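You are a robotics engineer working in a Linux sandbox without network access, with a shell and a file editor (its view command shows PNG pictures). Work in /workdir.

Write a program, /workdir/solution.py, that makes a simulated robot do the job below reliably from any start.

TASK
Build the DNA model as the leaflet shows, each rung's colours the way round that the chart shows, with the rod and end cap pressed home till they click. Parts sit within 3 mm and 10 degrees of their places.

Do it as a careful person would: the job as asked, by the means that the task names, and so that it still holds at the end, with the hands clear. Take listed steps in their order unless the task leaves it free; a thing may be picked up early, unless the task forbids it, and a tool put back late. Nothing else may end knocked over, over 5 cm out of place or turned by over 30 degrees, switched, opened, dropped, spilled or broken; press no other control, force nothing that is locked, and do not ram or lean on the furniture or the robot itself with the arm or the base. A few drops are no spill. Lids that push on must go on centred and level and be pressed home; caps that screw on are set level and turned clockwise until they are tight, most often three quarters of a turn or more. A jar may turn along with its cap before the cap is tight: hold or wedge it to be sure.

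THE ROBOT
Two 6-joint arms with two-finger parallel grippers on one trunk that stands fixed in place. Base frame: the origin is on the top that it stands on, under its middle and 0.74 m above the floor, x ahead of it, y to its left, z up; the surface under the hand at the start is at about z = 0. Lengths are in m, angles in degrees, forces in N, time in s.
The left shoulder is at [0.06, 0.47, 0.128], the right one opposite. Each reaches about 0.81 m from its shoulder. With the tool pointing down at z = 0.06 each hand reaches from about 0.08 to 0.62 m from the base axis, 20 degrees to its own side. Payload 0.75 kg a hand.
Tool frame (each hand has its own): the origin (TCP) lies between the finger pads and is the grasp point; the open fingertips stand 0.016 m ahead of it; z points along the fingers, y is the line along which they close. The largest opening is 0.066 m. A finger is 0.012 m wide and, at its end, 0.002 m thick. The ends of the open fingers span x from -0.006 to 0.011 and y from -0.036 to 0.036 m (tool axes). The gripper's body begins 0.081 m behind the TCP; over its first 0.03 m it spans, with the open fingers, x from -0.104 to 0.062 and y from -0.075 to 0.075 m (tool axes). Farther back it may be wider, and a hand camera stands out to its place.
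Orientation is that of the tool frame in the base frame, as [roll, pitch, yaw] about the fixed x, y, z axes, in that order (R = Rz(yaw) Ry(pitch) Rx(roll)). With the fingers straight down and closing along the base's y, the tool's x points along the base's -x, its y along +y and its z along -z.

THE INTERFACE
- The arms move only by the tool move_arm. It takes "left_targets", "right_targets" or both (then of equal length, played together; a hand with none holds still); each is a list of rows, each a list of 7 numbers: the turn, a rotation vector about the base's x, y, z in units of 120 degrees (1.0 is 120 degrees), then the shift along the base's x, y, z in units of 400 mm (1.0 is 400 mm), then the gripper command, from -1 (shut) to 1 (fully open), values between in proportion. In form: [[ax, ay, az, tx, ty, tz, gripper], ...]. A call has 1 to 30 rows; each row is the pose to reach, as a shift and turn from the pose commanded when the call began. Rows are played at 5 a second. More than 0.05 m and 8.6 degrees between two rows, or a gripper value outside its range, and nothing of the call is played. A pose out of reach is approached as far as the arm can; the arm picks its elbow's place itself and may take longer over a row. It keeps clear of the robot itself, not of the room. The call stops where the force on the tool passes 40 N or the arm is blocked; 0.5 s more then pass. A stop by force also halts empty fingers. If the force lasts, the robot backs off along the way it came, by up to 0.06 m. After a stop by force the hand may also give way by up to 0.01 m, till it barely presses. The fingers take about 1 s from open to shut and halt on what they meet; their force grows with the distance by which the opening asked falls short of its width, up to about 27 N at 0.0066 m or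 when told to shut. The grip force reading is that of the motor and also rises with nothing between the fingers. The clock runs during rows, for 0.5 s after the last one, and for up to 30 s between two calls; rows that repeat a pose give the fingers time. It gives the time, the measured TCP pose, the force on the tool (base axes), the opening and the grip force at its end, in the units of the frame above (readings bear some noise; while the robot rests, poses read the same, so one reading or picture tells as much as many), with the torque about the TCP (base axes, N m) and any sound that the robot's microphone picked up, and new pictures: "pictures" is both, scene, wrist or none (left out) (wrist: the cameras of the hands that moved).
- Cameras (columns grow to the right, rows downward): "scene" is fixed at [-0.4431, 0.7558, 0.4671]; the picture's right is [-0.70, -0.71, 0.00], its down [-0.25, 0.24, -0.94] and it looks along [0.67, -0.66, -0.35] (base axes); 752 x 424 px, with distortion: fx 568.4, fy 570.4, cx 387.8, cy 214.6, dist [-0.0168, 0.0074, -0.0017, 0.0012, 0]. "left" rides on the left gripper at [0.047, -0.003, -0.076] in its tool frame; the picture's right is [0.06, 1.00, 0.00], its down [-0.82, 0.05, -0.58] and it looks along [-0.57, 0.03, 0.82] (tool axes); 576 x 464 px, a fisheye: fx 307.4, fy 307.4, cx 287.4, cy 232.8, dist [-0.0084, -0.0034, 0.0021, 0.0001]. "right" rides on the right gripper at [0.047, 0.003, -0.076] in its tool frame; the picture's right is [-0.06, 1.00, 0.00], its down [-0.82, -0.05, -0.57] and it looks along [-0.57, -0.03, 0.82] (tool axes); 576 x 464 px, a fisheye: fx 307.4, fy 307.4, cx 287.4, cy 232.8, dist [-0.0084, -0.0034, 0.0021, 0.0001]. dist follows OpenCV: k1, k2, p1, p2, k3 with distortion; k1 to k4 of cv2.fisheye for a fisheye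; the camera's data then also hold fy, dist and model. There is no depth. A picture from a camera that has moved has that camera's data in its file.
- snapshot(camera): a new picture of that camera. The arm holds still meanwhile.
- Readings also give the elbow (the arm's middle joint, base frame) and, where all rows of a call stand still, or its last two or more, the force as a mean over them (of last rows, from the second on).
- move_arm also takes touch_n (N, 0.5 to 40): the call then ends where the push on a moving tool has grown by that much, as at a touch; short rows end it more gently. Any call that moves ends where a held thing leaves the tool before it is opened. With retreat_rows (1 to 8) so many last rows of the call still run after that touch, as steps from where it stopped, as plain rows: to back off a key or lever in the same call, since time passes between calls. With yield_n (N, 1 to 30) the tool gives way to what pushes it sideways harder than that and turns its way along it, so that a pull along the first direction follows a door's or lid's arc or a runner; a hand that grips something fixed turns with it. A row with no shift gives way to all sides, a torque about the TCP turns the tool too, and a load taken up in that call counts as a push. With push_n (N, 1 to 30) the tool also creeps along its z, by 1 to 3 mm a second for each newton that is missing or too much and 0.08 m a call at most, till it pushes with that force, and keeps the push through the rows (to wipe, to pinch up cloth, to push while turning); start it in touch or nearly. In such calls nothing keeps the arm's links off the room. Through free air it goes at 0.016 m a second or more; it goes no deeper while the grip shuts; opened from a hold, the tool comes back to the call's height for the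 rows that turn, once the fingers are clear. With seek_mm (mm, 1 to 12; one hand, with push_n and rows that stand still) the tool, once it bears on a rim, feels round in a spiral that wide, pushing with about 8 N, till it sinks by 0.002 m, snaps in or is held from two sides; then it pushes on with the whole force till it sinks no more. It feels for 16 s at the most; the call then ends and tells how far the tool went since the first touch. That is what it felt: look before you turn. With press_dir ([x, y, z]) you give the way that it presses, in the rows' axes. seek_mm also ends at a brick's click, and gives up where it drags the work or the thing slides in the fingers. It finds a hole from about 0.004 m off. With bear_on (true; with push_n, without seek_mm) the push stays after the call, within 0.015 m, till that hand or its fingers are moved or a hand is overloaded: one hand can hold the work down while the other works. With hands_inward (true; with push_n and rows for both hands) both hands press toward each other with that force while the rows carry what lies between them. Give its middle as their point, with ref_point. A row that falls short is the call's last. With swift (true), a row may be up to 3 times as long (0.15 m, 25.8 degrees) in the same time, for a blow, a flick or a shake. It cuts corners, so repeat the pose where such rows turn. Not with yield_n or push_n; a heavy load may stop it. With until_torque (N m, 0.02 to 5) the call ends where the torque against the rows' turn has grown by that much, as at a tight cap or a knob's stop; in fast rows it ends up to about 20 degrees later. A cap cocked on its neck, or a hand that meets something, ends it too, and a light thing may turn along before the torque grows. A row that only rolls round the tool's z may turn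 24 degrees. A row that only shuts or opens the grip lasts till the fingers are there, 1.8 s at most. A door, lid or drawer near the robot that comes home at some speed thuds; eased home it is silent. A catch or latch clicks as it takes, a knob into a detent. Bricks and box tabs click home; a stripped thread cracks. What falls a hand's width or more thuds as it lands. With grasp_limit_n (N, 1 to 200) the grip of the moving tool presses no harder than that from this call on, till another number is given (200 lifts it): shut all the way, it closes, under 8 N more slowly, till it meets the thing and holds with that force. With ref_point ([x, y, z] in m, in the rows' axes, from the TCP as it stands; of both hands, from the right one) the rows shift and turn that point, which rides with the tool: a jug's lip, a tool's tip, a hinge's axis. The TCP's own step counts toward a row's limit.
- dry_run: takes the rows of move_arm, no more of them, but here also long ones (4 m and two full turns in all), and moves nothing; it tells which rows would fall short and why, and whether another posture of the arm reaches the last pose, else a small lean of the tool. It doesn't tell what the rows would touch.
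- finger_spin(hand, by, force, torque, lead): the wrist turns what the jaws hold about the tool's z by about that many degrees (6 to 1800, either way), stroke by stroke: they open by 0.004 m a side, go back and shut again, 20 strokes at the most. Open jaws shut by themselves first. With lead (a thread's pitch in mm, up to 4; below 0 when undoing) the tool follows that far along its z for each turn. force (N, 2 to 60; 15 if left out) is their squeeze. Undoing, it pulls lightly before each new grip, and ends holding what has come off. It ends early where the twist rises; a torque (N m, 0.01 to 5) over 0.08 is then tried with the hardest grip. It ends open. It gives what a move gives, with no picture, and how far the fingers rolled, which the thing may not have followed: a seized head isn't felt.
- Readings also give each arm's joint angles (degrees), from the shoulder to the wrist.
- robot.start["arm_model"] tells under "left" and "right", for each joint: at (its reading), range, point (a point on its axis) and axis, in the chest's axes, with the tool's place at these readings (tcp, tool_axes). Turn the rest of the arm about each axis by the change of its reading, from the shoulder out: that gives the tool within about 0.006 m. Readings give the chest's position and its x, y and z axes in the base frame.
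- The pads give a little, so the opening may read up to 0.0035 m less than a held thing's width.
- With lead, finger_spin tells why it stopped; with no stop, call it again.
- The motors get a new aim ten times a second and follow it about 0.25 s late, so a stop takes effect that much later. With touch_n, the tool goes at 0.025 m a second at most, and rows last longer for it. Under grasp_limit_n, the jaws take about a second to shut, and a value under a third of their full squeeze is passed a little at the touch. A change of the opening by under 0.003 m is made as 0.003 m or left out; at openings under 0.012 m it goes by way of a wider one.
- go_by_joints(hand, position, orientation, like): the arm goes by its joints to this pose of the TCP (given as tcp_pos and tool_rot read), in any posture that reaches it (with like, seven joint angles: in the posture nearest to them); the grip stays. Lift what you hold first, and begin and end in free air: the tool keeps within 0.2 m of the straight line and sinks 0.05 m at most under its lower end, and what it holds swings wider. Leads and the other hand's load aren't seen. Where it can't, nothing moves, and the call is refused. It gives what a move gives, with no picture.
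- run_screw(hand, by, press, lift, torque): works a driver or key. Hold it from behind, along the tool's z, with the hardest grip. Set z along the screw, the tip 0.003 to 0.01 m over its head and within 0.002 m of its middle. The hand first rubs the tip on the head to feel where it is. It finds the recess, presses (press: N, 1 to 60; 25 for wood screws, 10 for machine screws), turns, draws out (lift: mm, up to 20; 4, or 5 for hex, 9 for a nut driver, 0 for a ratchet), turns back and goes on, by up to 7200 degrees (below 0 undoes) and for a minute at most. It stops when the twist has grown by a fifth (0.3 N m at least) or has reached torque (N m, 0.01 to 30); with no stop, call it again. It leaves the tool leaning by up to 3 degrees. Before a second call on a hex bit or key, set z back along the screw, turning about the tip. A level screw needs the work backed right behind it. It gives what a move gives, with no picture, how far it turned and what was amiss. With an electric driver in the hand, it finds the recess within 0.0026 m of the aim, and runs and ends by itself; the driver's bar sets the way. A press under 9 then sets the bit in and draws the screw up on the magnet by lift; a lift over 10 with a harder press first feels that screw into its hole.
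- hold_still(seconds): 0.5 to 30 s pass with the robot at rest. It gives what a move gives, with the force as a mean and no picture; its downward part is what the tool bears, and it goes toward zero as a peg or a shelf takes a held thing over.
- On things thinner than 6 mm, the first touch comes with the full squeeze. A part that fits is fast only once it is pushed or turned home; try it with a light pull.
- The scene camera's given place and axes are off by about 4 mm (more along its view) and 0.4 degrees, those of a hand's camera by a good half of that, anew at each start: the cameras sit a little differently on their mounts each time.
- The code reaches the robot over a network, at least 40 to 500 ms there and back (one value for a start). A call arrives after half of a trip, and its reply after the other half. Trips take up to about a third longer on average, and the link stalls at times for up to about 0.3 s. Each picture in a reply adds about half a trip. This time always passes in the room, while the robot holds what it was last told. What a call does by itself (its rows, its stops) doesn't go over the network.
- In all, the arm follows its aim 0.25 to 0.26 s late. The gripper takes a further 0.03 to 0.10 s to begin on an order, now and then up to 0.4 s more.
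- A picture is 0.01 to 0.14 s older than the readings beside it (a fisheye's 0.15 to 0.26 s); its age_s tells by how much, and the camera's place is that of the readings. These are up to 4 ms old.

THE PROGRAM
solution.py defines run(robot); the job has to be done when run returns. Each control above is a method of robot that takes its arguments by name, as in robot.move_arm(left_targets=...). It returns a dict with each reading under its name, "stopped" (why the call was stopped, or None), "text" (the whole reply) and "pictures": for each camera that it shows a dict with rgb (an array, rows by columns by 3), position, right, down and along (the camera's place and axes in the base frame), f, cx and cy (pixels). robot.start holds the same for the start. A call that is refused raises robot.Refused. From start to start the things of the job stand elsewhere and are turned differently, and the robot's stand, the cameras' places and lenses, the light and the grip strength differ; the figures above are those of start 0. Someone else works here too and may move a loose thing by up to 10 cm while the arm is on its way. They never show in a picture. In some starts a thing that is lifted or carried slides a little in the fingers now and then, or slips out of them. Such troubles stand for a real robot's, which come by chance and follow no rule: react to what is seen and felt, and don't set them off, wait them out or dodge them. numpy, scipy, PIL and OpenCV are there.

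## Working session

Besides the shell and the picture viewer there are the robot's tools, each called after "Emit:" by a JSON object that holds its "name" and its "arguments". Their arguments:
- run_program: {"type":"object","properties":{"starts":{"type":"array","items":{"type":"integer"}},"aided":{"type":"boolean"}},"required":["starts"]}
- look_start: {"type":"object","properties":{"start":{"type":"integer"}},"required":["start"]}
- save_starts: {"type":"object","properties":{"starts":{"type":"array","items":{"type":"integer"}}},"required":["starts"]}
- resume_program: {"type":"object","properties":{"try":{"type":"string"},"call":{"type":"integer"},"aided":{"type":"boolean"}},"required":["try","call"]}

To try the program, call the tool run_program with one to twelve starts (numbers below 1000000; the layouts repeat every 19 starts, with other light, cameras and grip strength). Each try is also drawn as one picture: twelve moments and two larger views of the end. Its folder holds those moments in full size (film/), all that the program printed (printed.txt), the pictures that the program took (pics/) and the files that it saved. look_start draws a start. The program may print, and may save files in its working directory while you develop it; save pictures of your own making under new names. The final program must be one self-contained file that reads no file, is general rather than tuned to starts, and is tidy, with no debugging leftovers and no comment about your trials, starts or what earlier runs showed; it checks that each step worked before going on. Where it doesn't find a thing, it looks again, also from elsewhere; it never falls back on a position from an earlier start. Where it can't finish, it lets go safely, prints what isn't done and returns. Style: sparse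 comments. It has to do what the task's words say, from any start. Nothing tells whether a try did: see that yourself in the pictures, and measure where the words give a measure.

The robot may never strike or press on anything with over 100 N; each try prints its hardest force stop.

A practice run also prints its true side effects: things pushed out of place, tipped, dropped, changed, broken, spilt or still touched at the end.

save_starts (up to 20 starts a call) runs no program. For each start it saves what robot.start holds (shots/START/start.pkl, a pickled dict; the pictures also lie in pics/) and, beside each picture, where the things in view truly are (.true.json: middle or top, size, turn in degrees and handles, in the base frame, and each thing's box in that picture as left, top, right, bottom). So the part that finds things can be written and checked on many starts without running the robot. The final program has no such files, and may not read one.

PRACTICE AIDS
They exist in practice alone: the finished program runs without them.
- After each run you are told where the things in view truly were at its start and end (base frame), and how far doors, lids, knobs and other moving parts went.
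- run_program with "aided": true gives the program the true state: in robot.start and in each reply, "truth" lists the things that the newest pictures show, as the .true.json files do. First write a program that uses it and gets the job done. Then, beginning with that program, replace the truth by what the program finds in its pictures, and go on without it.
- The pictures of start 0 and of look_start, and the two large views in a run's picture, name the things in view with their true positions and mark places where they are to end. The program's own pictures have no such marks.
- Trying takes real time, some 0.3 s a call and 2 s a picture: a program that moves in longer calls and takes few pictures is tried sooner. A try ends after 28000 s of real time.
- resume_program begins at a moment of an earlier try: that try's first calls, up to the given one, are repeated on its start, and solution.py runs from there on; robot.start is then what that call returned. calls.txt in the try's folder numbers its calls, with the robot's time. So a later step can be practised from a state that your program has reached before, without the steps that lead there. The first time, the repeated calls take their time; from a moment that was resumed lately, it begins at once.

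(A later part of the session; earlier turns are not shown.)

```bash
cd /workdir && cat src/b_parts.py src/f_arm.py
```

```text
# ---------------------------------------------------------------- the parts

# The chart, lowest rung first: its kind, and where its red or yellow end points on the foot.
CHART = [('red', 0), ('red', 216), ('yellow', 72), ('yellow', 288), ('yellow', 324), ('red', 180),
         ('yellow', 216), ('red', 72), ('red', 108), ('yellow', 144), ('yellow', 0), ('red', 36)]
PAIRS = {'red': 'green', 'yellow': 'blue'}
LOOSE = dict(red=6, yellow=6, spacer=1, cap=1)

# Colours relative to the table's.
TINT = dict(red=(.88, .24, .25), green=(.22, .58, .33), blue=(.22, .36, .95), yellow=(1.08, .87, .15),
            hub=(.62, .64, .78), hole=(.1, .1, .12), white=(1.1, 1.1, 1.2), dark=(.26, .27, .32),
            foot=(.32, .46, .63), orange=(1.1, .5, .18), steel=(.75, .77, .9), wood=(.85, .62, .42),
            slab=(.6, .43, .28), brass=(.9, .72, .3), card=(1.1, 1.1, 1.25), shade=(.17, .18, .21), bore=(.33, .12, .04))


def solids(*items):
    """Boxes (two corners), upright cylinders (radius, bottom, top) and balls (centre, radius), given in mm."""
    return [(form, np.array(size) * MM, tint) for form, size, tint in items]


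def rung_shape(kind):
    shape = solids(('cylinder', (14, 0, 16), 'hub'), ('cylinder', (5.3, -.01, 16.01), 'hole'))
    for s, tint in ((1, kind), (-1, PAIRS[kind])):
        lo, hi = sorted((s * 11, s * 44))
        shape += solids(('box', (lo, -8.8, 1, hi, 8.8, 13.3), tint), ('ball', (s * 50, 0, 8, 8), 'white'),
                        ('ball', (s * 47.55, s * 15.5, 16, 6.9), 'dark'))
    return shape


SHAPES = dict(
    red=rung_shape('red'), yellow=rung_shape('yellow'),
    foot=solids(('box', (-75.3, -55.3, 0, 75.3, 55.3, 8), 'foot'), ('cylinder', (30, 8, 17.6), 'foot'),
                ('cylinder', (14, 17.6, 28), 'foot'), ('cylinder', (4.5, 12, 28.01), 'hole'),
                ('box', (-39, -51.7, 8, 39, -41.5, 19.3), 'foot'), ('box', (-36, -48.8, 19.3, 36, -44.3, 19.31), 'hole')),
    spacer=solids(('cylinder', (5.3, -.01, 16.01), 'hole'), ('cylinder', (14, 0, 16), 'dark')),
    cap=solids(('cylinder', (5, -.01, 12), 'bore'), ('cylinder', (11.9, 0, 18), 'orange'),
               ('cylinder', (11, 18, 20.3), 'orange'), ('cylinder', (8.8, 20.3, 21.9), 'orange')),
    holder=solids(('box', (-75, -30, 0, 75, 30, 5), 'slab'), ('box', (-70, -25, 5, 70, 25, 26.3), 'wood'),
                  ('box', (-65, -4, 26.3, 9, 4, 34), 'wood')),
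    plate=solids(('box', (-35, -1.5, 0, 35, 1.5, 34), 'card')),
    rod=solids(('cylinder', (3.9, 1, 18), 'brass'), ('cylinder', (5, 18, 243), 'steel')))
TEETH = solids(*[('box', (s * 10 - h, -h, 16, s * 10 + h, h, top), tint) for s in (1, -1)
                 for h, top, tint in ((2.7, 18.2, 'shade'), (1.4, 20, 'dark'))])
TEETH_TURN, GROOVE = 126 * DEG, solids(('box', (-13.8, -2.5, 16, 13.8, 2.5, 16.02), 'shade'))
ROUND, CLICKING = ('spacer', 'cap', 'rod'), ('rod', 'cap')
IN_HOLDER = dict(plate=shift(-28 * MM, 0, 26 * MM), rod=shift(45 * MM, 0, 8 * MM))
ON_FOOT = dict(plate=shift(0, -46.5 * MM, 11 * MM), rod=shift(z=12 * MM), spacer=turn(-36 * DEG) @ shift(z=30 * MM),
               cap=shift(z=243 * MM))
FIRST_RUNG, RISE, ROD_TOP = 46 * MM, 16 * MM, 255 * MM

# The ways a loose part can rest. A rung that is let go while it leans on one end or edge settles upright.
MIDDLE, UPRIGHT = np.array([0, 0, 9 * MM]), np.eye(4)
LYING, OVERTURNED = (shift(z=13 * MM) @ pose(R) @ shift(*-MIDDLE) for R in (ry(np.pi / 2), rx(np.pi)))
ON_EDGE = [shift(z=15.3 * MM) @ pose(ry(s * 8.4 * DEG) @ rx(s * 87 * DEG)) @ shift(*-MIDDLE) for s in (1, -1)]
LEANING = ([shift(z=18 * MM) @ pose(rx(s * 42 * DEG)) @ shift(*-MIDDLE) for s in (1, -1)]
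           + [shift(s * .05, 0, .008) @ pose(ry(s * 50 * DEG)) @ shift(-s * .05, 0, -.008) for s in (1, -1)])


class Thing:
    """A thing and its pose. Of a fallen one only the place is known, and perhaps which way its top was laid."""

    def __init__(self, kind, T):
        self.kind, self.T, self.shape = kind, T, SHAPES[kind]
        self.fallen, self.laid = False, np.zeros(3)

    @property
    def p(self):
        return self.T[:3, 3]

    @property
    def middle(self):
        return move(self.T, MIDDLE)

    @property
    def askew(self):
        return tilt(self.T) > 3 * DEG or self.p[2] > 4 * MM

    def move_to(self, T):
        """Takes a new pose, in which a round part keeps its spin to the nearest 15 degrees."""
        spin = round(yaw(inv(T) @ self.T) / (15 * DEG)) * 15 * DEG
        self.T = T @ turn(spin) if self.kind in ROUND else T

    def marks(self):
        """Rings of points within a loose part, each with its colour."""
        ends = [(self.kind, 28), (PAIRS[self.kind], -28)] if self.kind in PAIRS else [(self.shape[-1][2], 0)]
        return [(tint, move(self.T, (x * MM, 0, 2 * MM) + MIDDLE) + 6 * MM * CIRCLE) for tint, x in ends]

    def overlaps(self, other):
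        """Whether both claim the same patch of colour."""
        gaps = (norm(P[0] - Q[0]) for (_, P), (_, Q) in zip(self.marks(), other.marks()))
        return other.kind == self.kind and min(gaps) < 16 * MM


def hit(form, size, eye, rays, up):
    """Distance along each ray to a solid, and how much the face that it meets is lit from above."""
    with np.errstate(all='ignore'):
        if form == 'ball':
            w = eye - size[:3]
            b = rays @ w
            near = -b - np.sqrt(b * b - w @ w + size[3] ** 2)
            return np.where(near > 0, near, np.inf), np.full(len(rays), .6)
        facing = -np.sign(rays) * up
        if form == 'box':
            a, b = (size[:3] - eye) / rays, (size[3:] - eye) / rays
            enter = np.minimum(a, b)
            near, far, lit = enter.max(1), np.maximum(a, b).min(1), facing[range(len(rays)), enter.argmax(1)]
        else:
            A, B = (rays[:, :2] ** 2).sum(1), rays[:, :2] @ eye[:2]
            root = np.sqrt(B * B - A * (eye[:2] @ eye[:2] - size[0] ** 2))
            a, b = (size[1] - eye[2]) / rays[:, 2], (size[2] - eye[2]) / rays[:, 2]
            near = np.maximum((-B - root) / A, np.minimum(a, b))
            far = np.minimum((-B + root) / A, np.maximum(a, b))
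            lit = np.where(near == np.minimum(a, b), facing[:, 2], (eye + near[:, None] * rays)[:, :2] @ up[:2] / size[0])
        return np.where((near <= far) & (near > 0), near, np.inf), np.maximum(lit, 0)


def cast(things, eye, rays):
    """Depth and expected colour along rays from one point."""
    depth, colour = np.full(len(rays), np.inf), np.ones((len(rays), 3))
    for thing in things:
        w = thing.p - eye
        some = np.flatnonzero(w @ w - (rays @ w) ** 2 < (.25 if thing.kind == 'rod' else .1) ** 2)
        if not len(some):
            continue
        own_eye, own_rays = -w @ thing.T[:3, :3], rays[some] @ thing.T[:3, :3]
        for form, size, tint in thing.shape:
            t, lit = hit(form, size, own_eye, own_rays, thing.T[2, :3])
            front = t < depth[some]
            depth[some[front]] = t[front]
            colour[some[front]] = np.array(TINT[tint]) * (1 if thing.kind == 'cap' else .6 + .4 * lit[front, None])
    return depth, colour


def outline(shape, eye):
    """Points on the edges of a shape as seen from the eye, with their directions."""
    points, ways = [], []
    X, Y, Z = np.eye(3)

    def line(a, b, upright=False):
        length = norm(b - a) / MM
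        n = int(np.clip(length / 2.5, 3, 90 if upright else 36)) if length > 1 else 0
        points.append(a + (b - a) * ((np.arange(n) + 1) / (n + 1))[:, None])
        ways.append(np.tile(unit(b - a), (n, 1)))

    def ring(centre, u, v, radius, n):
        a = np.arange(n)[:, None] * 2 * np.pi / n
        points.append(centre + radius * (u * np.cos(a) + v * np.sin(a)))
        ways.append(v * np.cos(a) - u * np.sin(a))

    for form, size, tint in shape:
        if tint == 'white':
            continue
        if form == 'ball':
            w = eye - size[:3]
            k, u = size[3] ** 2 / (w @ w), unit(np.cross(w, (.1, .2, 1)))
            ring(size[:3] + k * w, u, unit(np.cross(w, u)), size[3] * np.sqrt(1 - k), 20)
        elif form == 'cylinder':
            for z in size[1:]:
                ring(z * Z, X, Y, size[0], 20 if size[0] < 8 * MM else 36)
            for s in (1, -1):
                a = np.arctan2(eye[1], eye[0]) + s * np.arccos(min(1, size[0] / norm(eye[:2])))
                p = size[0] * (X * np.cos(a) + Y * np.sin(a))
                line(p + size[1] * Z, p + size[2] * Z, True)
        else:
            corners = size.reshape(2, 3)
            for i, j, k in np.ndindex(3, 2, 2):
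                a = corners[np.roll((0, j, k), i), range(3)]
                if tint != 'hole' or a[2] == size[5]:
                    line(a, a + np.eye(3)[i] * (size[i + 3] - size[i]))
    return np.vstack(points), np.vstack(ways)


# ---------------------------------------------------------------- the arms

OPEN = 66 * MM
STIFFNESS = np.array([110, 240, 240, 50, 50, 20])


def slack(side, q):
    """How far friction lets each joint trail its command."""
    return np.array([.27, .2 + .085 * abs(gravity(side, q)[1]), .33, .13, .1, .2]) * DEG


def borne(side, q):
    """The commanded pose that holds the joints at q against their own weight."""
    return fk(side, q - np.array([0, .17, .17, .45, .45, 0]) * DEG * gravity(side, q))


def span(a, b):
    """Roughly how far the hand goes between two postures."""
    return norm((a - b) * (.5, .5, .4, .15, .2, .1))


def steps(side, a, b, length, angle):
    """Joint angles from a to b, no step longer than given."""
    poses = [fk(side, q) for q in np.linspace(a, b, 7)]
    far, turned = np.max([apart(A, B) for A, B in zip(poses, poses[1:])], 0) * 6
    count = max(far / length, turned / angle, np.abs(b - a).max() / angle / 1.3)
    return list(np.linspace(a, b, int(count) + 2)[1:])


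class Arm:
    """Moves one arm in true coordinates, leading each joint by what its friction holds back."""

    def __init__(self, robot, side):
        self.robot, self.side = robot, side
        mount = inv(self.tool_reading(robot.start)) @ picture_pose(robot.start['pictures'][side])
        self.geometry = Geometry(side, mount)
        self.lead, self.width, self.clicked = np.zeros(6), OPEN, False
        self.held = self.hold = self.pinch = None
        self.shunned, self.wall = [], -1
        self.note(robot.start)

    def tool_reading(self, reply):
        R = Rotation.from_euler('xyz', reply[self.side + '_tool_rot'], degrees=True).as_matrix()
        return pose(R, reply[self.side + '_tcp_pos'])

    def note(self, reply):
        self.reading, self.opening = ik(self.side, self.tool_reading(reply)), reply[self.side + '_grip_width']
        self.clicked |= any(sound in str(reply.get('heard')) for sound in ('snap', 'click'))
        self.force = reply[self.side + '_wrist_force'] #dbg
        if self.held:
            self.held.T = self.T @ self.hold

    @property
    def q(self):
        return self.geometry.true(self.reading)

    @property
    def T(self):
        return fk(self.side, self.q)

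    def clearance(self, q):
        """How much nearer the hand may come to the arm's base, or the upper arm to the wall."""
        crank = shoulder(self.side) + rz(q[0]) @ ry(q[1]) @ (UPPER_ARM * (0, 0, 1))
        return min(from_base(q), crank[1] - self.wall - 50 * MM)

    def leeway(self, q):
        """The room that is left in the joints, as an angle."""
        reading = q - self.geometry.x[:6]
        return min(np.minimum(reading - Q_LOW, Q_HIGH - reading).min(), 8 * self.clearance(q))

    def reaches(self, *poses):
        return all(self.leeway(ik(self.side, T)) > -2 * DEG for T in poses)

    def command(self, aims, rest=1):
        """Plays joint aims. The lead that is left is kept whole, as the hand may bear on something."""
        last, path = self.reading + self.lead, []
        for aim in aims:
            path += steps(self.side, path[-1] if path else last, aim, 48 * MM, 8.3 * DEG)
        path += path[-1:] * rest
        while path:
            rows, base = [], borne(self.side, last)
            for last in path[:30]:
                C = borne(self.side, last)
                rows.append([*untwist(C @ inv(base))[3:] / (120 * DEG), *(C - base)[:3, 3] / .4, self.width / OPEN * 2 - 1])
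            path = path[30:]
            try:
                reply = self.robot.move_arm(**{self.side + '_targets': np.array(rows).tolist()})
            except self.robot.Refused as error:
                raise Trouble(error) from error
            self.note(reply)
            self.lead = last - self.reading
            short = any('out of reach' in key for key in reply) and span(last, self.reading) > 12 * MM
            if reply['stopped'] or short:
                print(reply['text']) #dbg
                self.lead = np.zeros(6)
                raise Trouble(reply['stopped'] or 'a pose is out of reach')

    def play(self, qs, rest=1, free=True):
        lead, last, aims, before = self.lead, self.reading, [], self.reading
        path = np.unwrap([before, *map(self.geometry.read, qs)], axis=0)[1:]
        if np.abs(path).max() > 177 * DEG:
            raise Trouble('the wrist is at its end')
        for q in path:
            going, most = np.abs(q - last) > .08 * DEG, slack(self.side, q)
            lead, last = np.where(going, np.sign(q - last) * most, np.clip(lead, -most, most)), np.where(going, q, last)
            aims.append(q + lead)
        self.command(aims, rest)
        if free:
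            moved = (self.reading - before) * np.sign(lead) > .25 * DEG
            self.lead = np.clip(np.where(moved, .6 * lead + .4 * self.lead, self.lead), -most, most)

    def swing(self, q, pace=40 * MM):
        self.play(steps(self.side, self.q, q, pace, 3.3 * pace))

    def glide(self, T, pace=15 * MM, free=True):
        """Moves the tool along a straight line. Gives what is left of the way."""
        start = self.T
        far, turned = apart(start, T)
        count = int(max(far / pace, turned / (3.3 * pace))) + 1
        self.play([ik(self.side, between(start, T, (k + 1) / count)) for k in range(count)], free=free)
        print('   glide', self.side, round(far / MM), ((T - self.T)[:3, 3] / MM).round(1), round(apart(T, self.T)[1] / DEG, 2), np.round(self.force, 1), (self.lead / DEG).round(2)) #dbg
        return (T - self.T)[:3, 3]

    def creep(self, T, way, stages=(11, 7, 3.5, 0)):
        """Comes to a pose in short steps along one way, so that the joints keep turning the same way round.
        Tells whether the way was free."""
        rests = (self.glide(shift(*-way * left * MM) @ T) @ way for left in stages)
        return all(rest < 6.5 * MM or k == 0 for k, rest in enumerate(rests))

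    def press(self, point, limit, give):
        """Pushes straight down with a point of the tool, ever harder, till a click or till it has sunk too far."""
        start, trim = self.T, np.zeros(6)
        for force in np.arange(3, limit + 1, 3):
            sunk = move(start, point)[2] - move(self.T, point)[2]
            if sunk > give:
                break
            q = self.q + wrap(ik(self.side, shift(z=-sunk) @ start) - self.q)
            places, axes, T = chain(self.side, q)
            torque = -force * np.cross(axes, move(T, point) - places)[:, 2]
            trim += .7 * (q - self.q)
            friction = np.clip(2 * torque, -1, 1) * slack(self.side, q)
            self.command([self.geometry.read(q) + trim + friction + torque / STIFFNESS])
            print('   press', force, ((move(self.T, point) - move(start, point)) / MM).round(1), (untwist(self.T @ inv(start))[3:] / DEG).round(1), np.round(self.force, 1), 'lead', (self.lead / DEG).round(2), 'tq', torque.round(1), self.clicked) #dbg
            if self.clicked:
                break
        self.command([self.reading])

    def grip(self, width):
        self.width = width
        self.command([self.reading + self.lead], rest=2)

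    def take(self, thing):
        self.held, self.hold = thing, inv(self.T) @ thing.T

    def let_go(self):
        """Stops pushing first, so that the hand stays where it is as the fingers open."""
        self.held = None
        self.command([self.reading])
        self.grip(self.pinch.gape)

    def look(self):
        view = View(self.robot.snapshot(camera=self.side)['pictures'][self.side], self.geometry, self.opening)
        self.lead, self.reading = self.lead + self.reading - view.q, view.q
        if self.held:
            self.held.T = self.T @ self.hold
        return view
```

```bash
cd /workdir && cat src/c_vision.py
```

```text
# ---------------------------------------------------------------- pictures

# Corners of one finger's hull, y from its inner face.
FINGER = np.array([(s * x, y, z) for s in (1, -1) for x, y, z in (
    (5.3, 0, 16), (5.3, 2, 16), (23, 20, -34), (29, 1, -52), (31, 20, -56), (24, 2, -90), (24, 20, -90))]) * MM
FINGER[:, 0] += 2.6 * MM

# How far a fit may shift and turn a thing from where it is expected, in its own axes.
UNSURE = np.r_[10 * MM, 10 * MM, .3 * MM, .1 * DEG, .1 * DEG, 10 * DEG]
STANDING = np.r_[10 * MM, 10 * MM, 1 * MM, .1 * DEG, .1 * DEG, 10 * DEG]
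ANY_WAY = np.r_[4 * MM, 4 * MM, 2 * MM, 8 * DEG, 8 * DEG, 10 * DEG]
HALF_TURN = np.arange(-90, 90, 2) * DEG


def picture_pose(picture):
    u, _, v = np.linalg.svd(np.array([picture['right'], picture['down'], picture['along']]).T)
    return pose(u @ v, picture['position'])


class View:
    """A hand camera's picture with its place."""

    def __init__(self, picture, geometry, opening):
        self.geometry, self.opening = geometry, opening
        self.q = ik(geometry.side, picture_pose(picture) @ inv(geometry.nominal))
        self.play = np.zeros(6)
        self.focal = np.array([picture['f'], picture['fy']])
        self.centre, self.lens = np.array([picture['cx'], picture['cy']]), np.array(picture['dist'])
        self.rgb = picture['rgb'].astype(np.float32)
        self.linear = (self.rgb / 255) ** 2.2
        self.prepare()

    def prepare(self):
        self.T = self.geometry.camera(self.q) @ twist(self.play)
        self.free = self.open_area()
        self.table = self.table_colour()
        self.masks = self.colour_masks()

    @property
    def eye(self):
        return self.T[:3, 3]

    def stretch(self, t):
        return np.polyval(np.r_[self.lens[3::-1], 1], t * t)

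    def pixel(self, Q):
        r = np.maximum(norm(Q[..., :2]), 1e-12)
        t = np.arctan2(r, Q[..., 2])
        return self.centre + self.focal * Q[..., :2] * (t * self.stretch(t) / r)[..., None]

    def project(self, P):
        return self.pixel(move(inv(self.T), P))

    def ray(self, uv):
        x = (np.asarray(uv, float) - self.centre) / self.focal
        t = r = np.maximum(norm(x), 1e-9)
        for _ in range(3):
            t = r / self.stretch(t)
        return np.concatenate([x * (np.sin(t) / r)[..., None], np.cos(t)[..., None]], -1) @ self.T[:3, :3].T

    def on_level(self, uv, z):
        d = self.ray(uv)
        return self.eye + d * ((z - self.eye[2]) / np.minimum(d[..., 2], -1e-3))[..., None]

    @staticmethod
    def sample(image, uv):
        grid = np.asarray(uv, np.float32).reshape(-1, uv.shape[-2], 2)
        return cv2.remap(image, grid, None, cv2.INTER_LINEAR).reshape(uv.shape[:-1] + image.shape[2:])

    def shows(self, P):
        return self.sample(self.free, self.project(P)) > .99

    def hides(self, things, P):
        return (cast(things, self.eye, unit(P - self.eye))[0] < norm(P - self.eye)).any()

    def open_area(self):
        """The part of the picture that the fingers leave free."""
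        rows, cols = np.indices(self.rgb.shape[:2])
        fingers = np.zeros(rows.shape, np.uint8)
        f = np.linspace(0, 1, 12)[:, None, None, None]
        for s in (1, -1):
            Q = move(inv(self.geometry.mount()), (FINGER + (0, self.opening / 2, 0)) * (1, s, 1))
            uv = self.pixel(Q[:, None] * f + Q * (1 - f)).reshape(-1, 2)
            cv2.fillConvexPoly(fingers, cv2.convexHull(np.round(uv).astype(np.int32)), 1)
        free = (fingers == 0) & (np.hypot(cols - self.centre[0], rows - self.centre[1]) < 328) & (rows < 440)
        return cv2.erode(free.astype(np.float32), np.ones((7, 7)), borderValue=0)

    def table_colour(self):
        uv = np.mgrid[4:self.rgb.shape[1]:8, 4:self.rgb.shape[0]:8].reshape(2, -1).T
        uv = uv[self.free[uv[:, 1], uv[:, 0]] > 0]
        P, colours = self.on_level(uv, 0), self.rgb[uv[:, 1], uv[:, 0]]
        inside = (np.abs(P[:, 0] - .24) < .19) & (np.abs(P[:, 1]) < .55)
        colours = colours[inside] if inside.sum() > 60 else colours
        return np.median(colours[colours[:, 1] >= np.percentile(colours[:, 1], 40)], 0)

    def colour_masks(self):
        soft = cv2.GaussianBlur(self.rgb, (0, 0), .8) / (self.table * np.float32([.97, 1, 1.12]))
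        h, s, v = cv2.split(cv2.cvtColor(soft, cv2.COLOR_RGB2HSV))
        found = dict(red=(s > .28) & ((h < 12) | (h > 340)), green=(s > .2) & (h > 105) & (h < 160),
                     blue=(s > .28) & (h > 213) & (h < 245), yellow=(s > .42) & (h > 39) & (h < 60),
                     foot=(s > .14) & (h > 185) & (h < 213) & (v < .85), dark=(v < .58) & (s < .22),
                     orange=(s > .36) & (h > 13) & (h < 28), wood=(s > .3) & (h > 26) & (h < 38),
                     bare=(s > .08) & (s < .26) & (h > 36) & (h < 62) & (v > .55))
        return {name: mask.astype(np.uint8) * (self.free > 0) for name, mask in found.items()}

    def share(self, colour, P):
        """How many of the points in sight have a colour; None where most are out of sight."""
        seen = self.shows(P)
        return self.sample(self.masks[colour], self.project(P))[seen].mean() if seen.mean() > .6 else None

    def blobs(self, colour, z, least, most):
        """Whole patches of a colour within a range of areas (square mm): outline at height z and middle pixel."""
        inner = cv2.erode(self.free, np.ones((3, 3)))
        for contour in cv2.findContours(self.masks[colour], cv2.RETR_EXTERNAL, cv2.CHAIN_APPROX_NONE)[0]:
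            uv, moments = contour[:, 0], cv2.moments(cv2.convexHull(contour))
            if moments['m00'] > 25 and inner[uv[:, 1], uv[:, 0]].mean() > .9:
                rim = self.on_level(uv, z)[:, :2].astype(np.float32)
                if least < cv2.contourArea(cv2.convexHull(rim)) / MM ** 2 < most:
                    yield rim, np.array([moments['m10'], moments['m01']]) / moments['m00']

    def spot(self, missing=()):
        """Loose parts on the table, roughly placed, each with points of it and their pixels."""
        found = []
        for kind, other in PAIRS.items():
            ends = [[uv for _, uv in self.blobs(c, 9 * MM, 230, 1300)] for c in (kind, other)]
            for pair in (np.array([u, v]) for u in ends[0] for v in ends[1]):
                A, B = self.on_level(pair, 9 * MM)
                T = pose(rz(np.arctan2(*(A - B)[1::-1])), (A + B) / 2 * (1, 1, 0))
                if 46 * MM < norm(A - B) < 66 * MM and (kind in missing or self.has_beads(T, norm(A - B) / (56 * MM))):
                    found.append((Thing(kind, T), np.array([(28, 0, 9), (-28, 0, 9)]) * MM, pair))
        for kind, colour, z, least, most in (('spacer', 'dark', 8, 500, 1250), ('cap', 'orange', 11, 330, 1150)):
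            strict, grounds = (.75, ('bare', 'foot')) if kind in missing else (1, ('bare',))
            for rim, uv in self.blobs(colour, z * MM, least * strict, most):
                p, (width, length) = self.on_level(uv, z * MM), np.sort(cv2.minAreaRect(rim)[1])
                solid = cv2.contourArea(rim) > .85 * cv2.contourArea(cv2.convexHull(rim))
                alone = sum(self.share(ground, p + CIRCLE * (length / 2 + 6 * MM)) or 0 for ground in grounds) > .5
                if solid and alone and width > strict * max(20 * MM, length / 1.8):
                    found.append((Thing(kind, shift(*p[:2])), np.array([(0, 0, z * MM)]), uv[None]))
        return [f for f in found if -.1 < f[0].p[0] < .62 and abs(f[0].p[1]) < .65]

    def has_beads(self, T, scale):
        """Tells a real rung from a printed one or a chance pair by its hole and dark beads."""
        beads = (move(T, np.array([s * 47.5 * scale, s * 15.5 * scale, 16]) * MM + 3 * MM * CIRCLE) for s in (1, -1))
        shares = [share for share in (self.share('dark', bead) for bead in beads) if share is not None]
        return min(shares, default=0) > .25 and (self.share('dark', move(T, (0, 0, .014) + .004 * CIRCLE)) or 0) > .1

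    def lacks(self, thing):
        """Whether a loose part's place is in plain sight and the part is not there."""
        return any((self.share('bare', P) or 0) > .6 for _, P in thing.marks())

    def bears_out(self, thing):
        """Whether a loose part's colours show where they should."""
        shares = [self.share(tint, P) for tint, P in thing.marks()]
        return min((share for share in shares if share is not None), default=0) > .3

    def mismatch(self, scene, centre, radius):
        """How unlike the picture a scene looks round a point."""
        across = np.mgrid[-1:1:60j, -1:1:60j, :1].reshape(3, -1).T
        P = centre + radius * across[norm(across) < 1] @ self.T[:3, :3].T
        P = P[self.shows(P)]
        if not len(P):
            return 1
        seen = self.sample(self.rgb, self.project(P)) / self.table
        d = np.log((seen + .1) / (cast(scene, self.eye, unit(P - self.eye))[1] + .1))
        light = d.mean(1)
        return np.minimum(norm(d - light[:, None]) + .5 * np.abs(light), .5).mean()

    def edges(self, thing, scene, reach):
        """Matches a thing's outline: its points, their normals and pixels in the picture, weights, number sought."""
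        P, ways = outline(thing.shape, move(inv(thing.T), self.eye))
        W = move(thing.T, P)
        uv = self.project(W)
        t = unit(self.project(move(thing.T, P + 1e-4 * ways)) - uv)
        n = t[:, ::-1] * (1, -1)
        rays = self.ray(uv + np.array([0, 1.2, -1.2, 2.8, -2.8])[:, None, None] * n).reshape(-1, 3)
        depth, colour = cast(scene, self.eye, rays)
        colour = colour.reshape(5, -1, 3)
        step = (colour[1] - colour[2]) * self.table
        size = norm(step)
        good = (depth[:len(P)] > norm(W - self.eye) - 1.2 * MM) & (size > .07 * norm(self.table)) & self.shows(W)
        good &= norm(colour[1] - colour[3]) + norm(colour[2] - colour[4]) < .05
        P, uv, t, n, step, size = (a[good] for a in (P, uv, t, n, step, size))
        if not len(P):
            return P, n, uv, size, 0

        def profile(image, s):
            across = uv[:, None] + n[:, None] * s[..., None]
            return sum(self.sample(image, across + k * t[:, None]) for k in (-1, 0, 1)) / 3

        s = np.arange(-reach - 1.5, reach + 1.6, .5)
        values = profile(self.rgb, s)
        slope, s = values[:, 4:] - values[:, :-4], s[2:-2]
        g = np.einsum('nsc,nc->ns', slope, unit(step))
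        g *= np.clip(g / (norm(slope) + 1e-6), 0, 1) ** 2
        peaks = (g[:, 1:-1] >= g[:, :-2]) & (g[:, 1:-1] >= g[:, 2:])
        score = np.minimum(g[:, 1:-1], .6 * size[:, None]) * (1 - .5 * (s[1:-1] / reach) ** 2) * peaks
        best = score.argmax(1) + 1
        a, b, c = (g[np.arange(len(P)), best + k] for k in (-1, 0, 1))
        offset = s[best] + np.clip(.25 * (a - c) / np.minimum(a - 2 * b + c, -1e-6), -.5, .5)
        # Blur acts on light, not on pixel values: the edge lies where the light is halfway.
        light = profile(self.linear, offset[:, None] + np.linspace(-2.5, 2.5, 11))
        light -= light[:, :2].mean(1, keepdims=True)
        span = light[:, -2:].mean(1)
        risen = np.einsum('nsc,nc->n', light[:, 1:-1], span) / 9 / (norm(span) ** 2 + 1e-9)
        offset += np.clip((.5 - risen) * 4.5, -1, 1)
        found = uv + n * offset[:, None]
        good = (score.max(1) > 0) & (b > np.maximum(.15 * size, 3)) & (self.sample(self.free, found) > .5)
        return P[good], n[good], found[good], np.clip(b / 25, .3, 1)[good], len(P)

    def misfit(self, T, P, n, found):
        """Pixel errors of points on a thing at T, and their slopes for a small motion in the camera's frame."""
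        Q = move(inv(self.T) @ T, P)
        uv = self.pixel(Q)
        g = ((self.pixel(Q + 1e-6 * np.eye(3)[:, None]) - uv) * n).sum(-1).T / 1e-6
        return ((uv - found) * n).sum(1), np.c_[g, np.cross(Q, g)]


def carry_over(T):
    """Turns a small motion in a thing's frame into one in the frame that T is given in."""
    R = T[:3, :3]
    return np.block([[R, np.cross(T[:3, 3], R.T).T], [np.zeros((3, 3)), R]])


def put(group, T):
    """Moves things as one body so that the first comes to T."""
    motion = T @ np.linalg.inv(group[0].T)
    for thing in group:
        thing.T = motion @ thing.T


def fit(views, group, scene, spread, reaches=(10, 7, 4, 2.5, 2), frame=None):
    """Moves things as one body onto their outlines. Gives the share of edges that match, and their number."""
    lead, scene = group[0], [t for t in scene if t not in group] + group
    start = frame = lead.T if frame is None else frame
    within = inv(frame) @ lead.T
    prior = np.diag((spread * np.r_[[1] * 5, .001 if lead.kind in ROUND else 1]) ** -2)
    for reach in reaches:
        links = [(v, t, *v.edges(t, scene, reach)) for v in views for t in group if t.kind != 'rod' or t is lead]
        for _ in range(4):
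            H, b, matched = prior.copy(), prior @ untwist(inv(start) @ frame), 0
            for view, thing, P, n, found, weight, _ in links:
                r, J = view.misfit(thing.T, P, n, found)
                J = J @ carry_over(inv(view.T) @ frame)
                weight = weight / (1 + (r / (.2 * reach + .3)) ** 2)
                H, b = H + J.T @ (J * weight[:, None]), b + J.T @ (weight * r)
                matched += int((np.abs(r) < 1.2).sum())
            frame = frame @ twist(-np.linalg.solve(H, b))
            put(group, frame @ within)
    return matched / max(sum(link[-1] for link in links), 1), matched


def match_face(view, T, scene, marks):
    """How well marks on the upper face of a spacer at T match the picture, for each of the turns in HALF_TURN."""
    P = np.dstack([*np.mgrid[-13:13.1:.4, -13:13.1:.4], np.full((66, 66), 16)]) * MM
    ring, P = np.abs(norm(P[..., :2]) - 9.7 * MM) < 3.1 * MM, move(T, P)
    rays = unit(P - view.eye).reshape(-1, 3)
    ring &= cast(scene, view.eye, rays)[0].reshape(ring.shape) > norm(P - view.eye)

    def detail(image):
        soft = [cv2.GaussianBlur(image * ring, (0, 0), s) / (cv2.GaussianBlur(ring * 1., (0, 0), s) + 1e-9) for s in (1, 6)]
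        return unit((soft[0] - soft[1])[ring])

    seen = detail(np.log(view.sample(view.rgb, view.project(P)).mean(2) + 5.))
    model, scores = Thing('spacer', T), []
    model.shape = model.shape[1:] + marks
    for a in HALF_TURN:
        model.T = T @ turn(a + TEETH_TURN)
        scores.append(seen @ detail(cast([model], view.eye, rays)[1][:, 1].reshape(ring.shape)))
    return np.array(scores)


def find_teeth(view, spacer, scene):
    """Turns the spacer to where its two teeth show. Tells whether they show clearly."""
    scores = match_face(view, spacer.T, [t for t in scene if t is not spacer], TEETH)
    k = scores.argmax()
    clear = scores[k] > np.roll(scores, -k)[12:-11].max() + .12
    print('   teeth', round(HALF_TURN[k] / DEG), round(scores[k], 2), round(np.roll(scores, -k)[12:-11].max(), 2)) #dbg
    if clear:
        spacer.T = spacer.T @ turn(HALF_TURN[k])
    return clear


def settle(views, part, scene):
    """Finds how a fallen part rests, by comparing each way with the pictures. Tells whether it was seen."""
    others, rung = [t for t in scene if t is not part], part.kind in PAIRS
    rests = [UPRIGHT, OVERTURNED] + (ON_EDGE if rung else [turn(a * DEG) @ LYING for a in range(0, 360, 15)])
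    trials = [Thing(part.kind, on_table(part.T @ shift(*MIDDLE)) @ rest) for rest in rests]
    costs, shares, grooved = np.array([-.004 * trial.T[:3, 2] @ part.laid for trial in trials]), np.zeros(len(rests)), 0
    spread, reaches = ANY_WAY if rung else UNSURE, (14, 9, 5, 3, 2)
    for view in views:
        for k, trial in enumerate(trials):
            shares[k] += fit([view], [trial], others, spread, reaches, shift(*trial.middle))[0]
            costs[k] += view.mismatch(others + [trial], part.middle, .06 if rung else .025)
        if part.kind == 'spacer':
            groove, teeth = (match_face(view, trials[0].T, others, marks).max() for marks in (GROOVE, TEETH))
            grooved += groove - teeth
    k = int(grooved > 0) if grooved and costs.argmin() < 2 else costs.argmin()
    best = trials[k]
    print('   settle', part.kind, k, round(tilt(best.T) / DEG), best.middle.round(4), round(shares[k] / max(len(views), 1), 2), round(grooved, 2), ((costs - costs.min()) * 1000).round().astype(int)) #dbg
    fit(views, [best], others, spread, reaches, shift(*best.middle))
    flat = pose(rz(yaw(best.T) if rung else yaw(part.T)), best.middle * (1, 1, 0)) @ rests[k]
    print('      joint', best.middle.round(4), round(tilt(best.T) / DEG)) #dbg
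    part.T = best.T if k == 0 and (tilt(best.T) > 5 * DEG or best.p[2] > 5 * MM) else flat
    return shares[k] > .35 * len(views)


def find_top(view, top, scene):
    """How far the rod's upper end is from a point, by contrast of any kind along its outline; None if unseen."""
    Z, a = np.array([0, 0, 1]), np.arctan2(*(view.eye - top)[1::-1])
    ring, drop = CIRCLE @ rz(a).T, np.linspace(4, 44, 12)[:, None] * MM * Z
    flanks = [rz(a + s * np.arccos(5 * MM / norm((view.eye - top)[:2])))[:, 0] * 5 * MM - drop for s in (1, -1)]
    P = top + np.vstack([2.95 * MM * ring, 5 * MM * ring[4:13] - 2.2 * MM * Z, *flanks])
    ways = np.vstack([np.cross(ring, Z), np.cross(ring[4:13], Z), [Z] * 24])
    weight = view.shows(P) * (cast(scene, view.eye, unit(P - view.eye))[0] > norm(P - view.eye))
    weight = weight * np.repeat((1, 1.5, .7), (16, 9, 24))
    t = unit(view.project(P + 1e-4 * ways) - view.project(P))
    offsets = np.mgrid[-7:7.1:.25, -7:7.1:.25, :1].reshape(3, -1).T * MM
    uv, soft = view.project(P + offsets[:, None]), cv2.GaussianBlur(view.rgb, (0, 0), .6)
    across, along = (norm(view.sample(soft, uv + d) - view.sample(soft, uv - d)) for d in (t[:, ::-1] * (1, -1), t))
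    edge = np.maximum(across - along, 0)
    score = edge / (edge + .07 * norm(view.table)) @ weight / max(weight.sum(), 25)
    score = cv2.GaussianBlur(score.reshape(57, 57), (0, 0), 1).ravel()
    best = offsets[score.argmax()]
    rival = score[norm(offsets - best) > 2 * MM].max()
    print('   top', (best / MM)[:2], round(score.max(), 2), round(rival, 2), (weight > 0).sum()) #dbg
    return best if score.max() > max(.25, 1.25 * rival) else None
```

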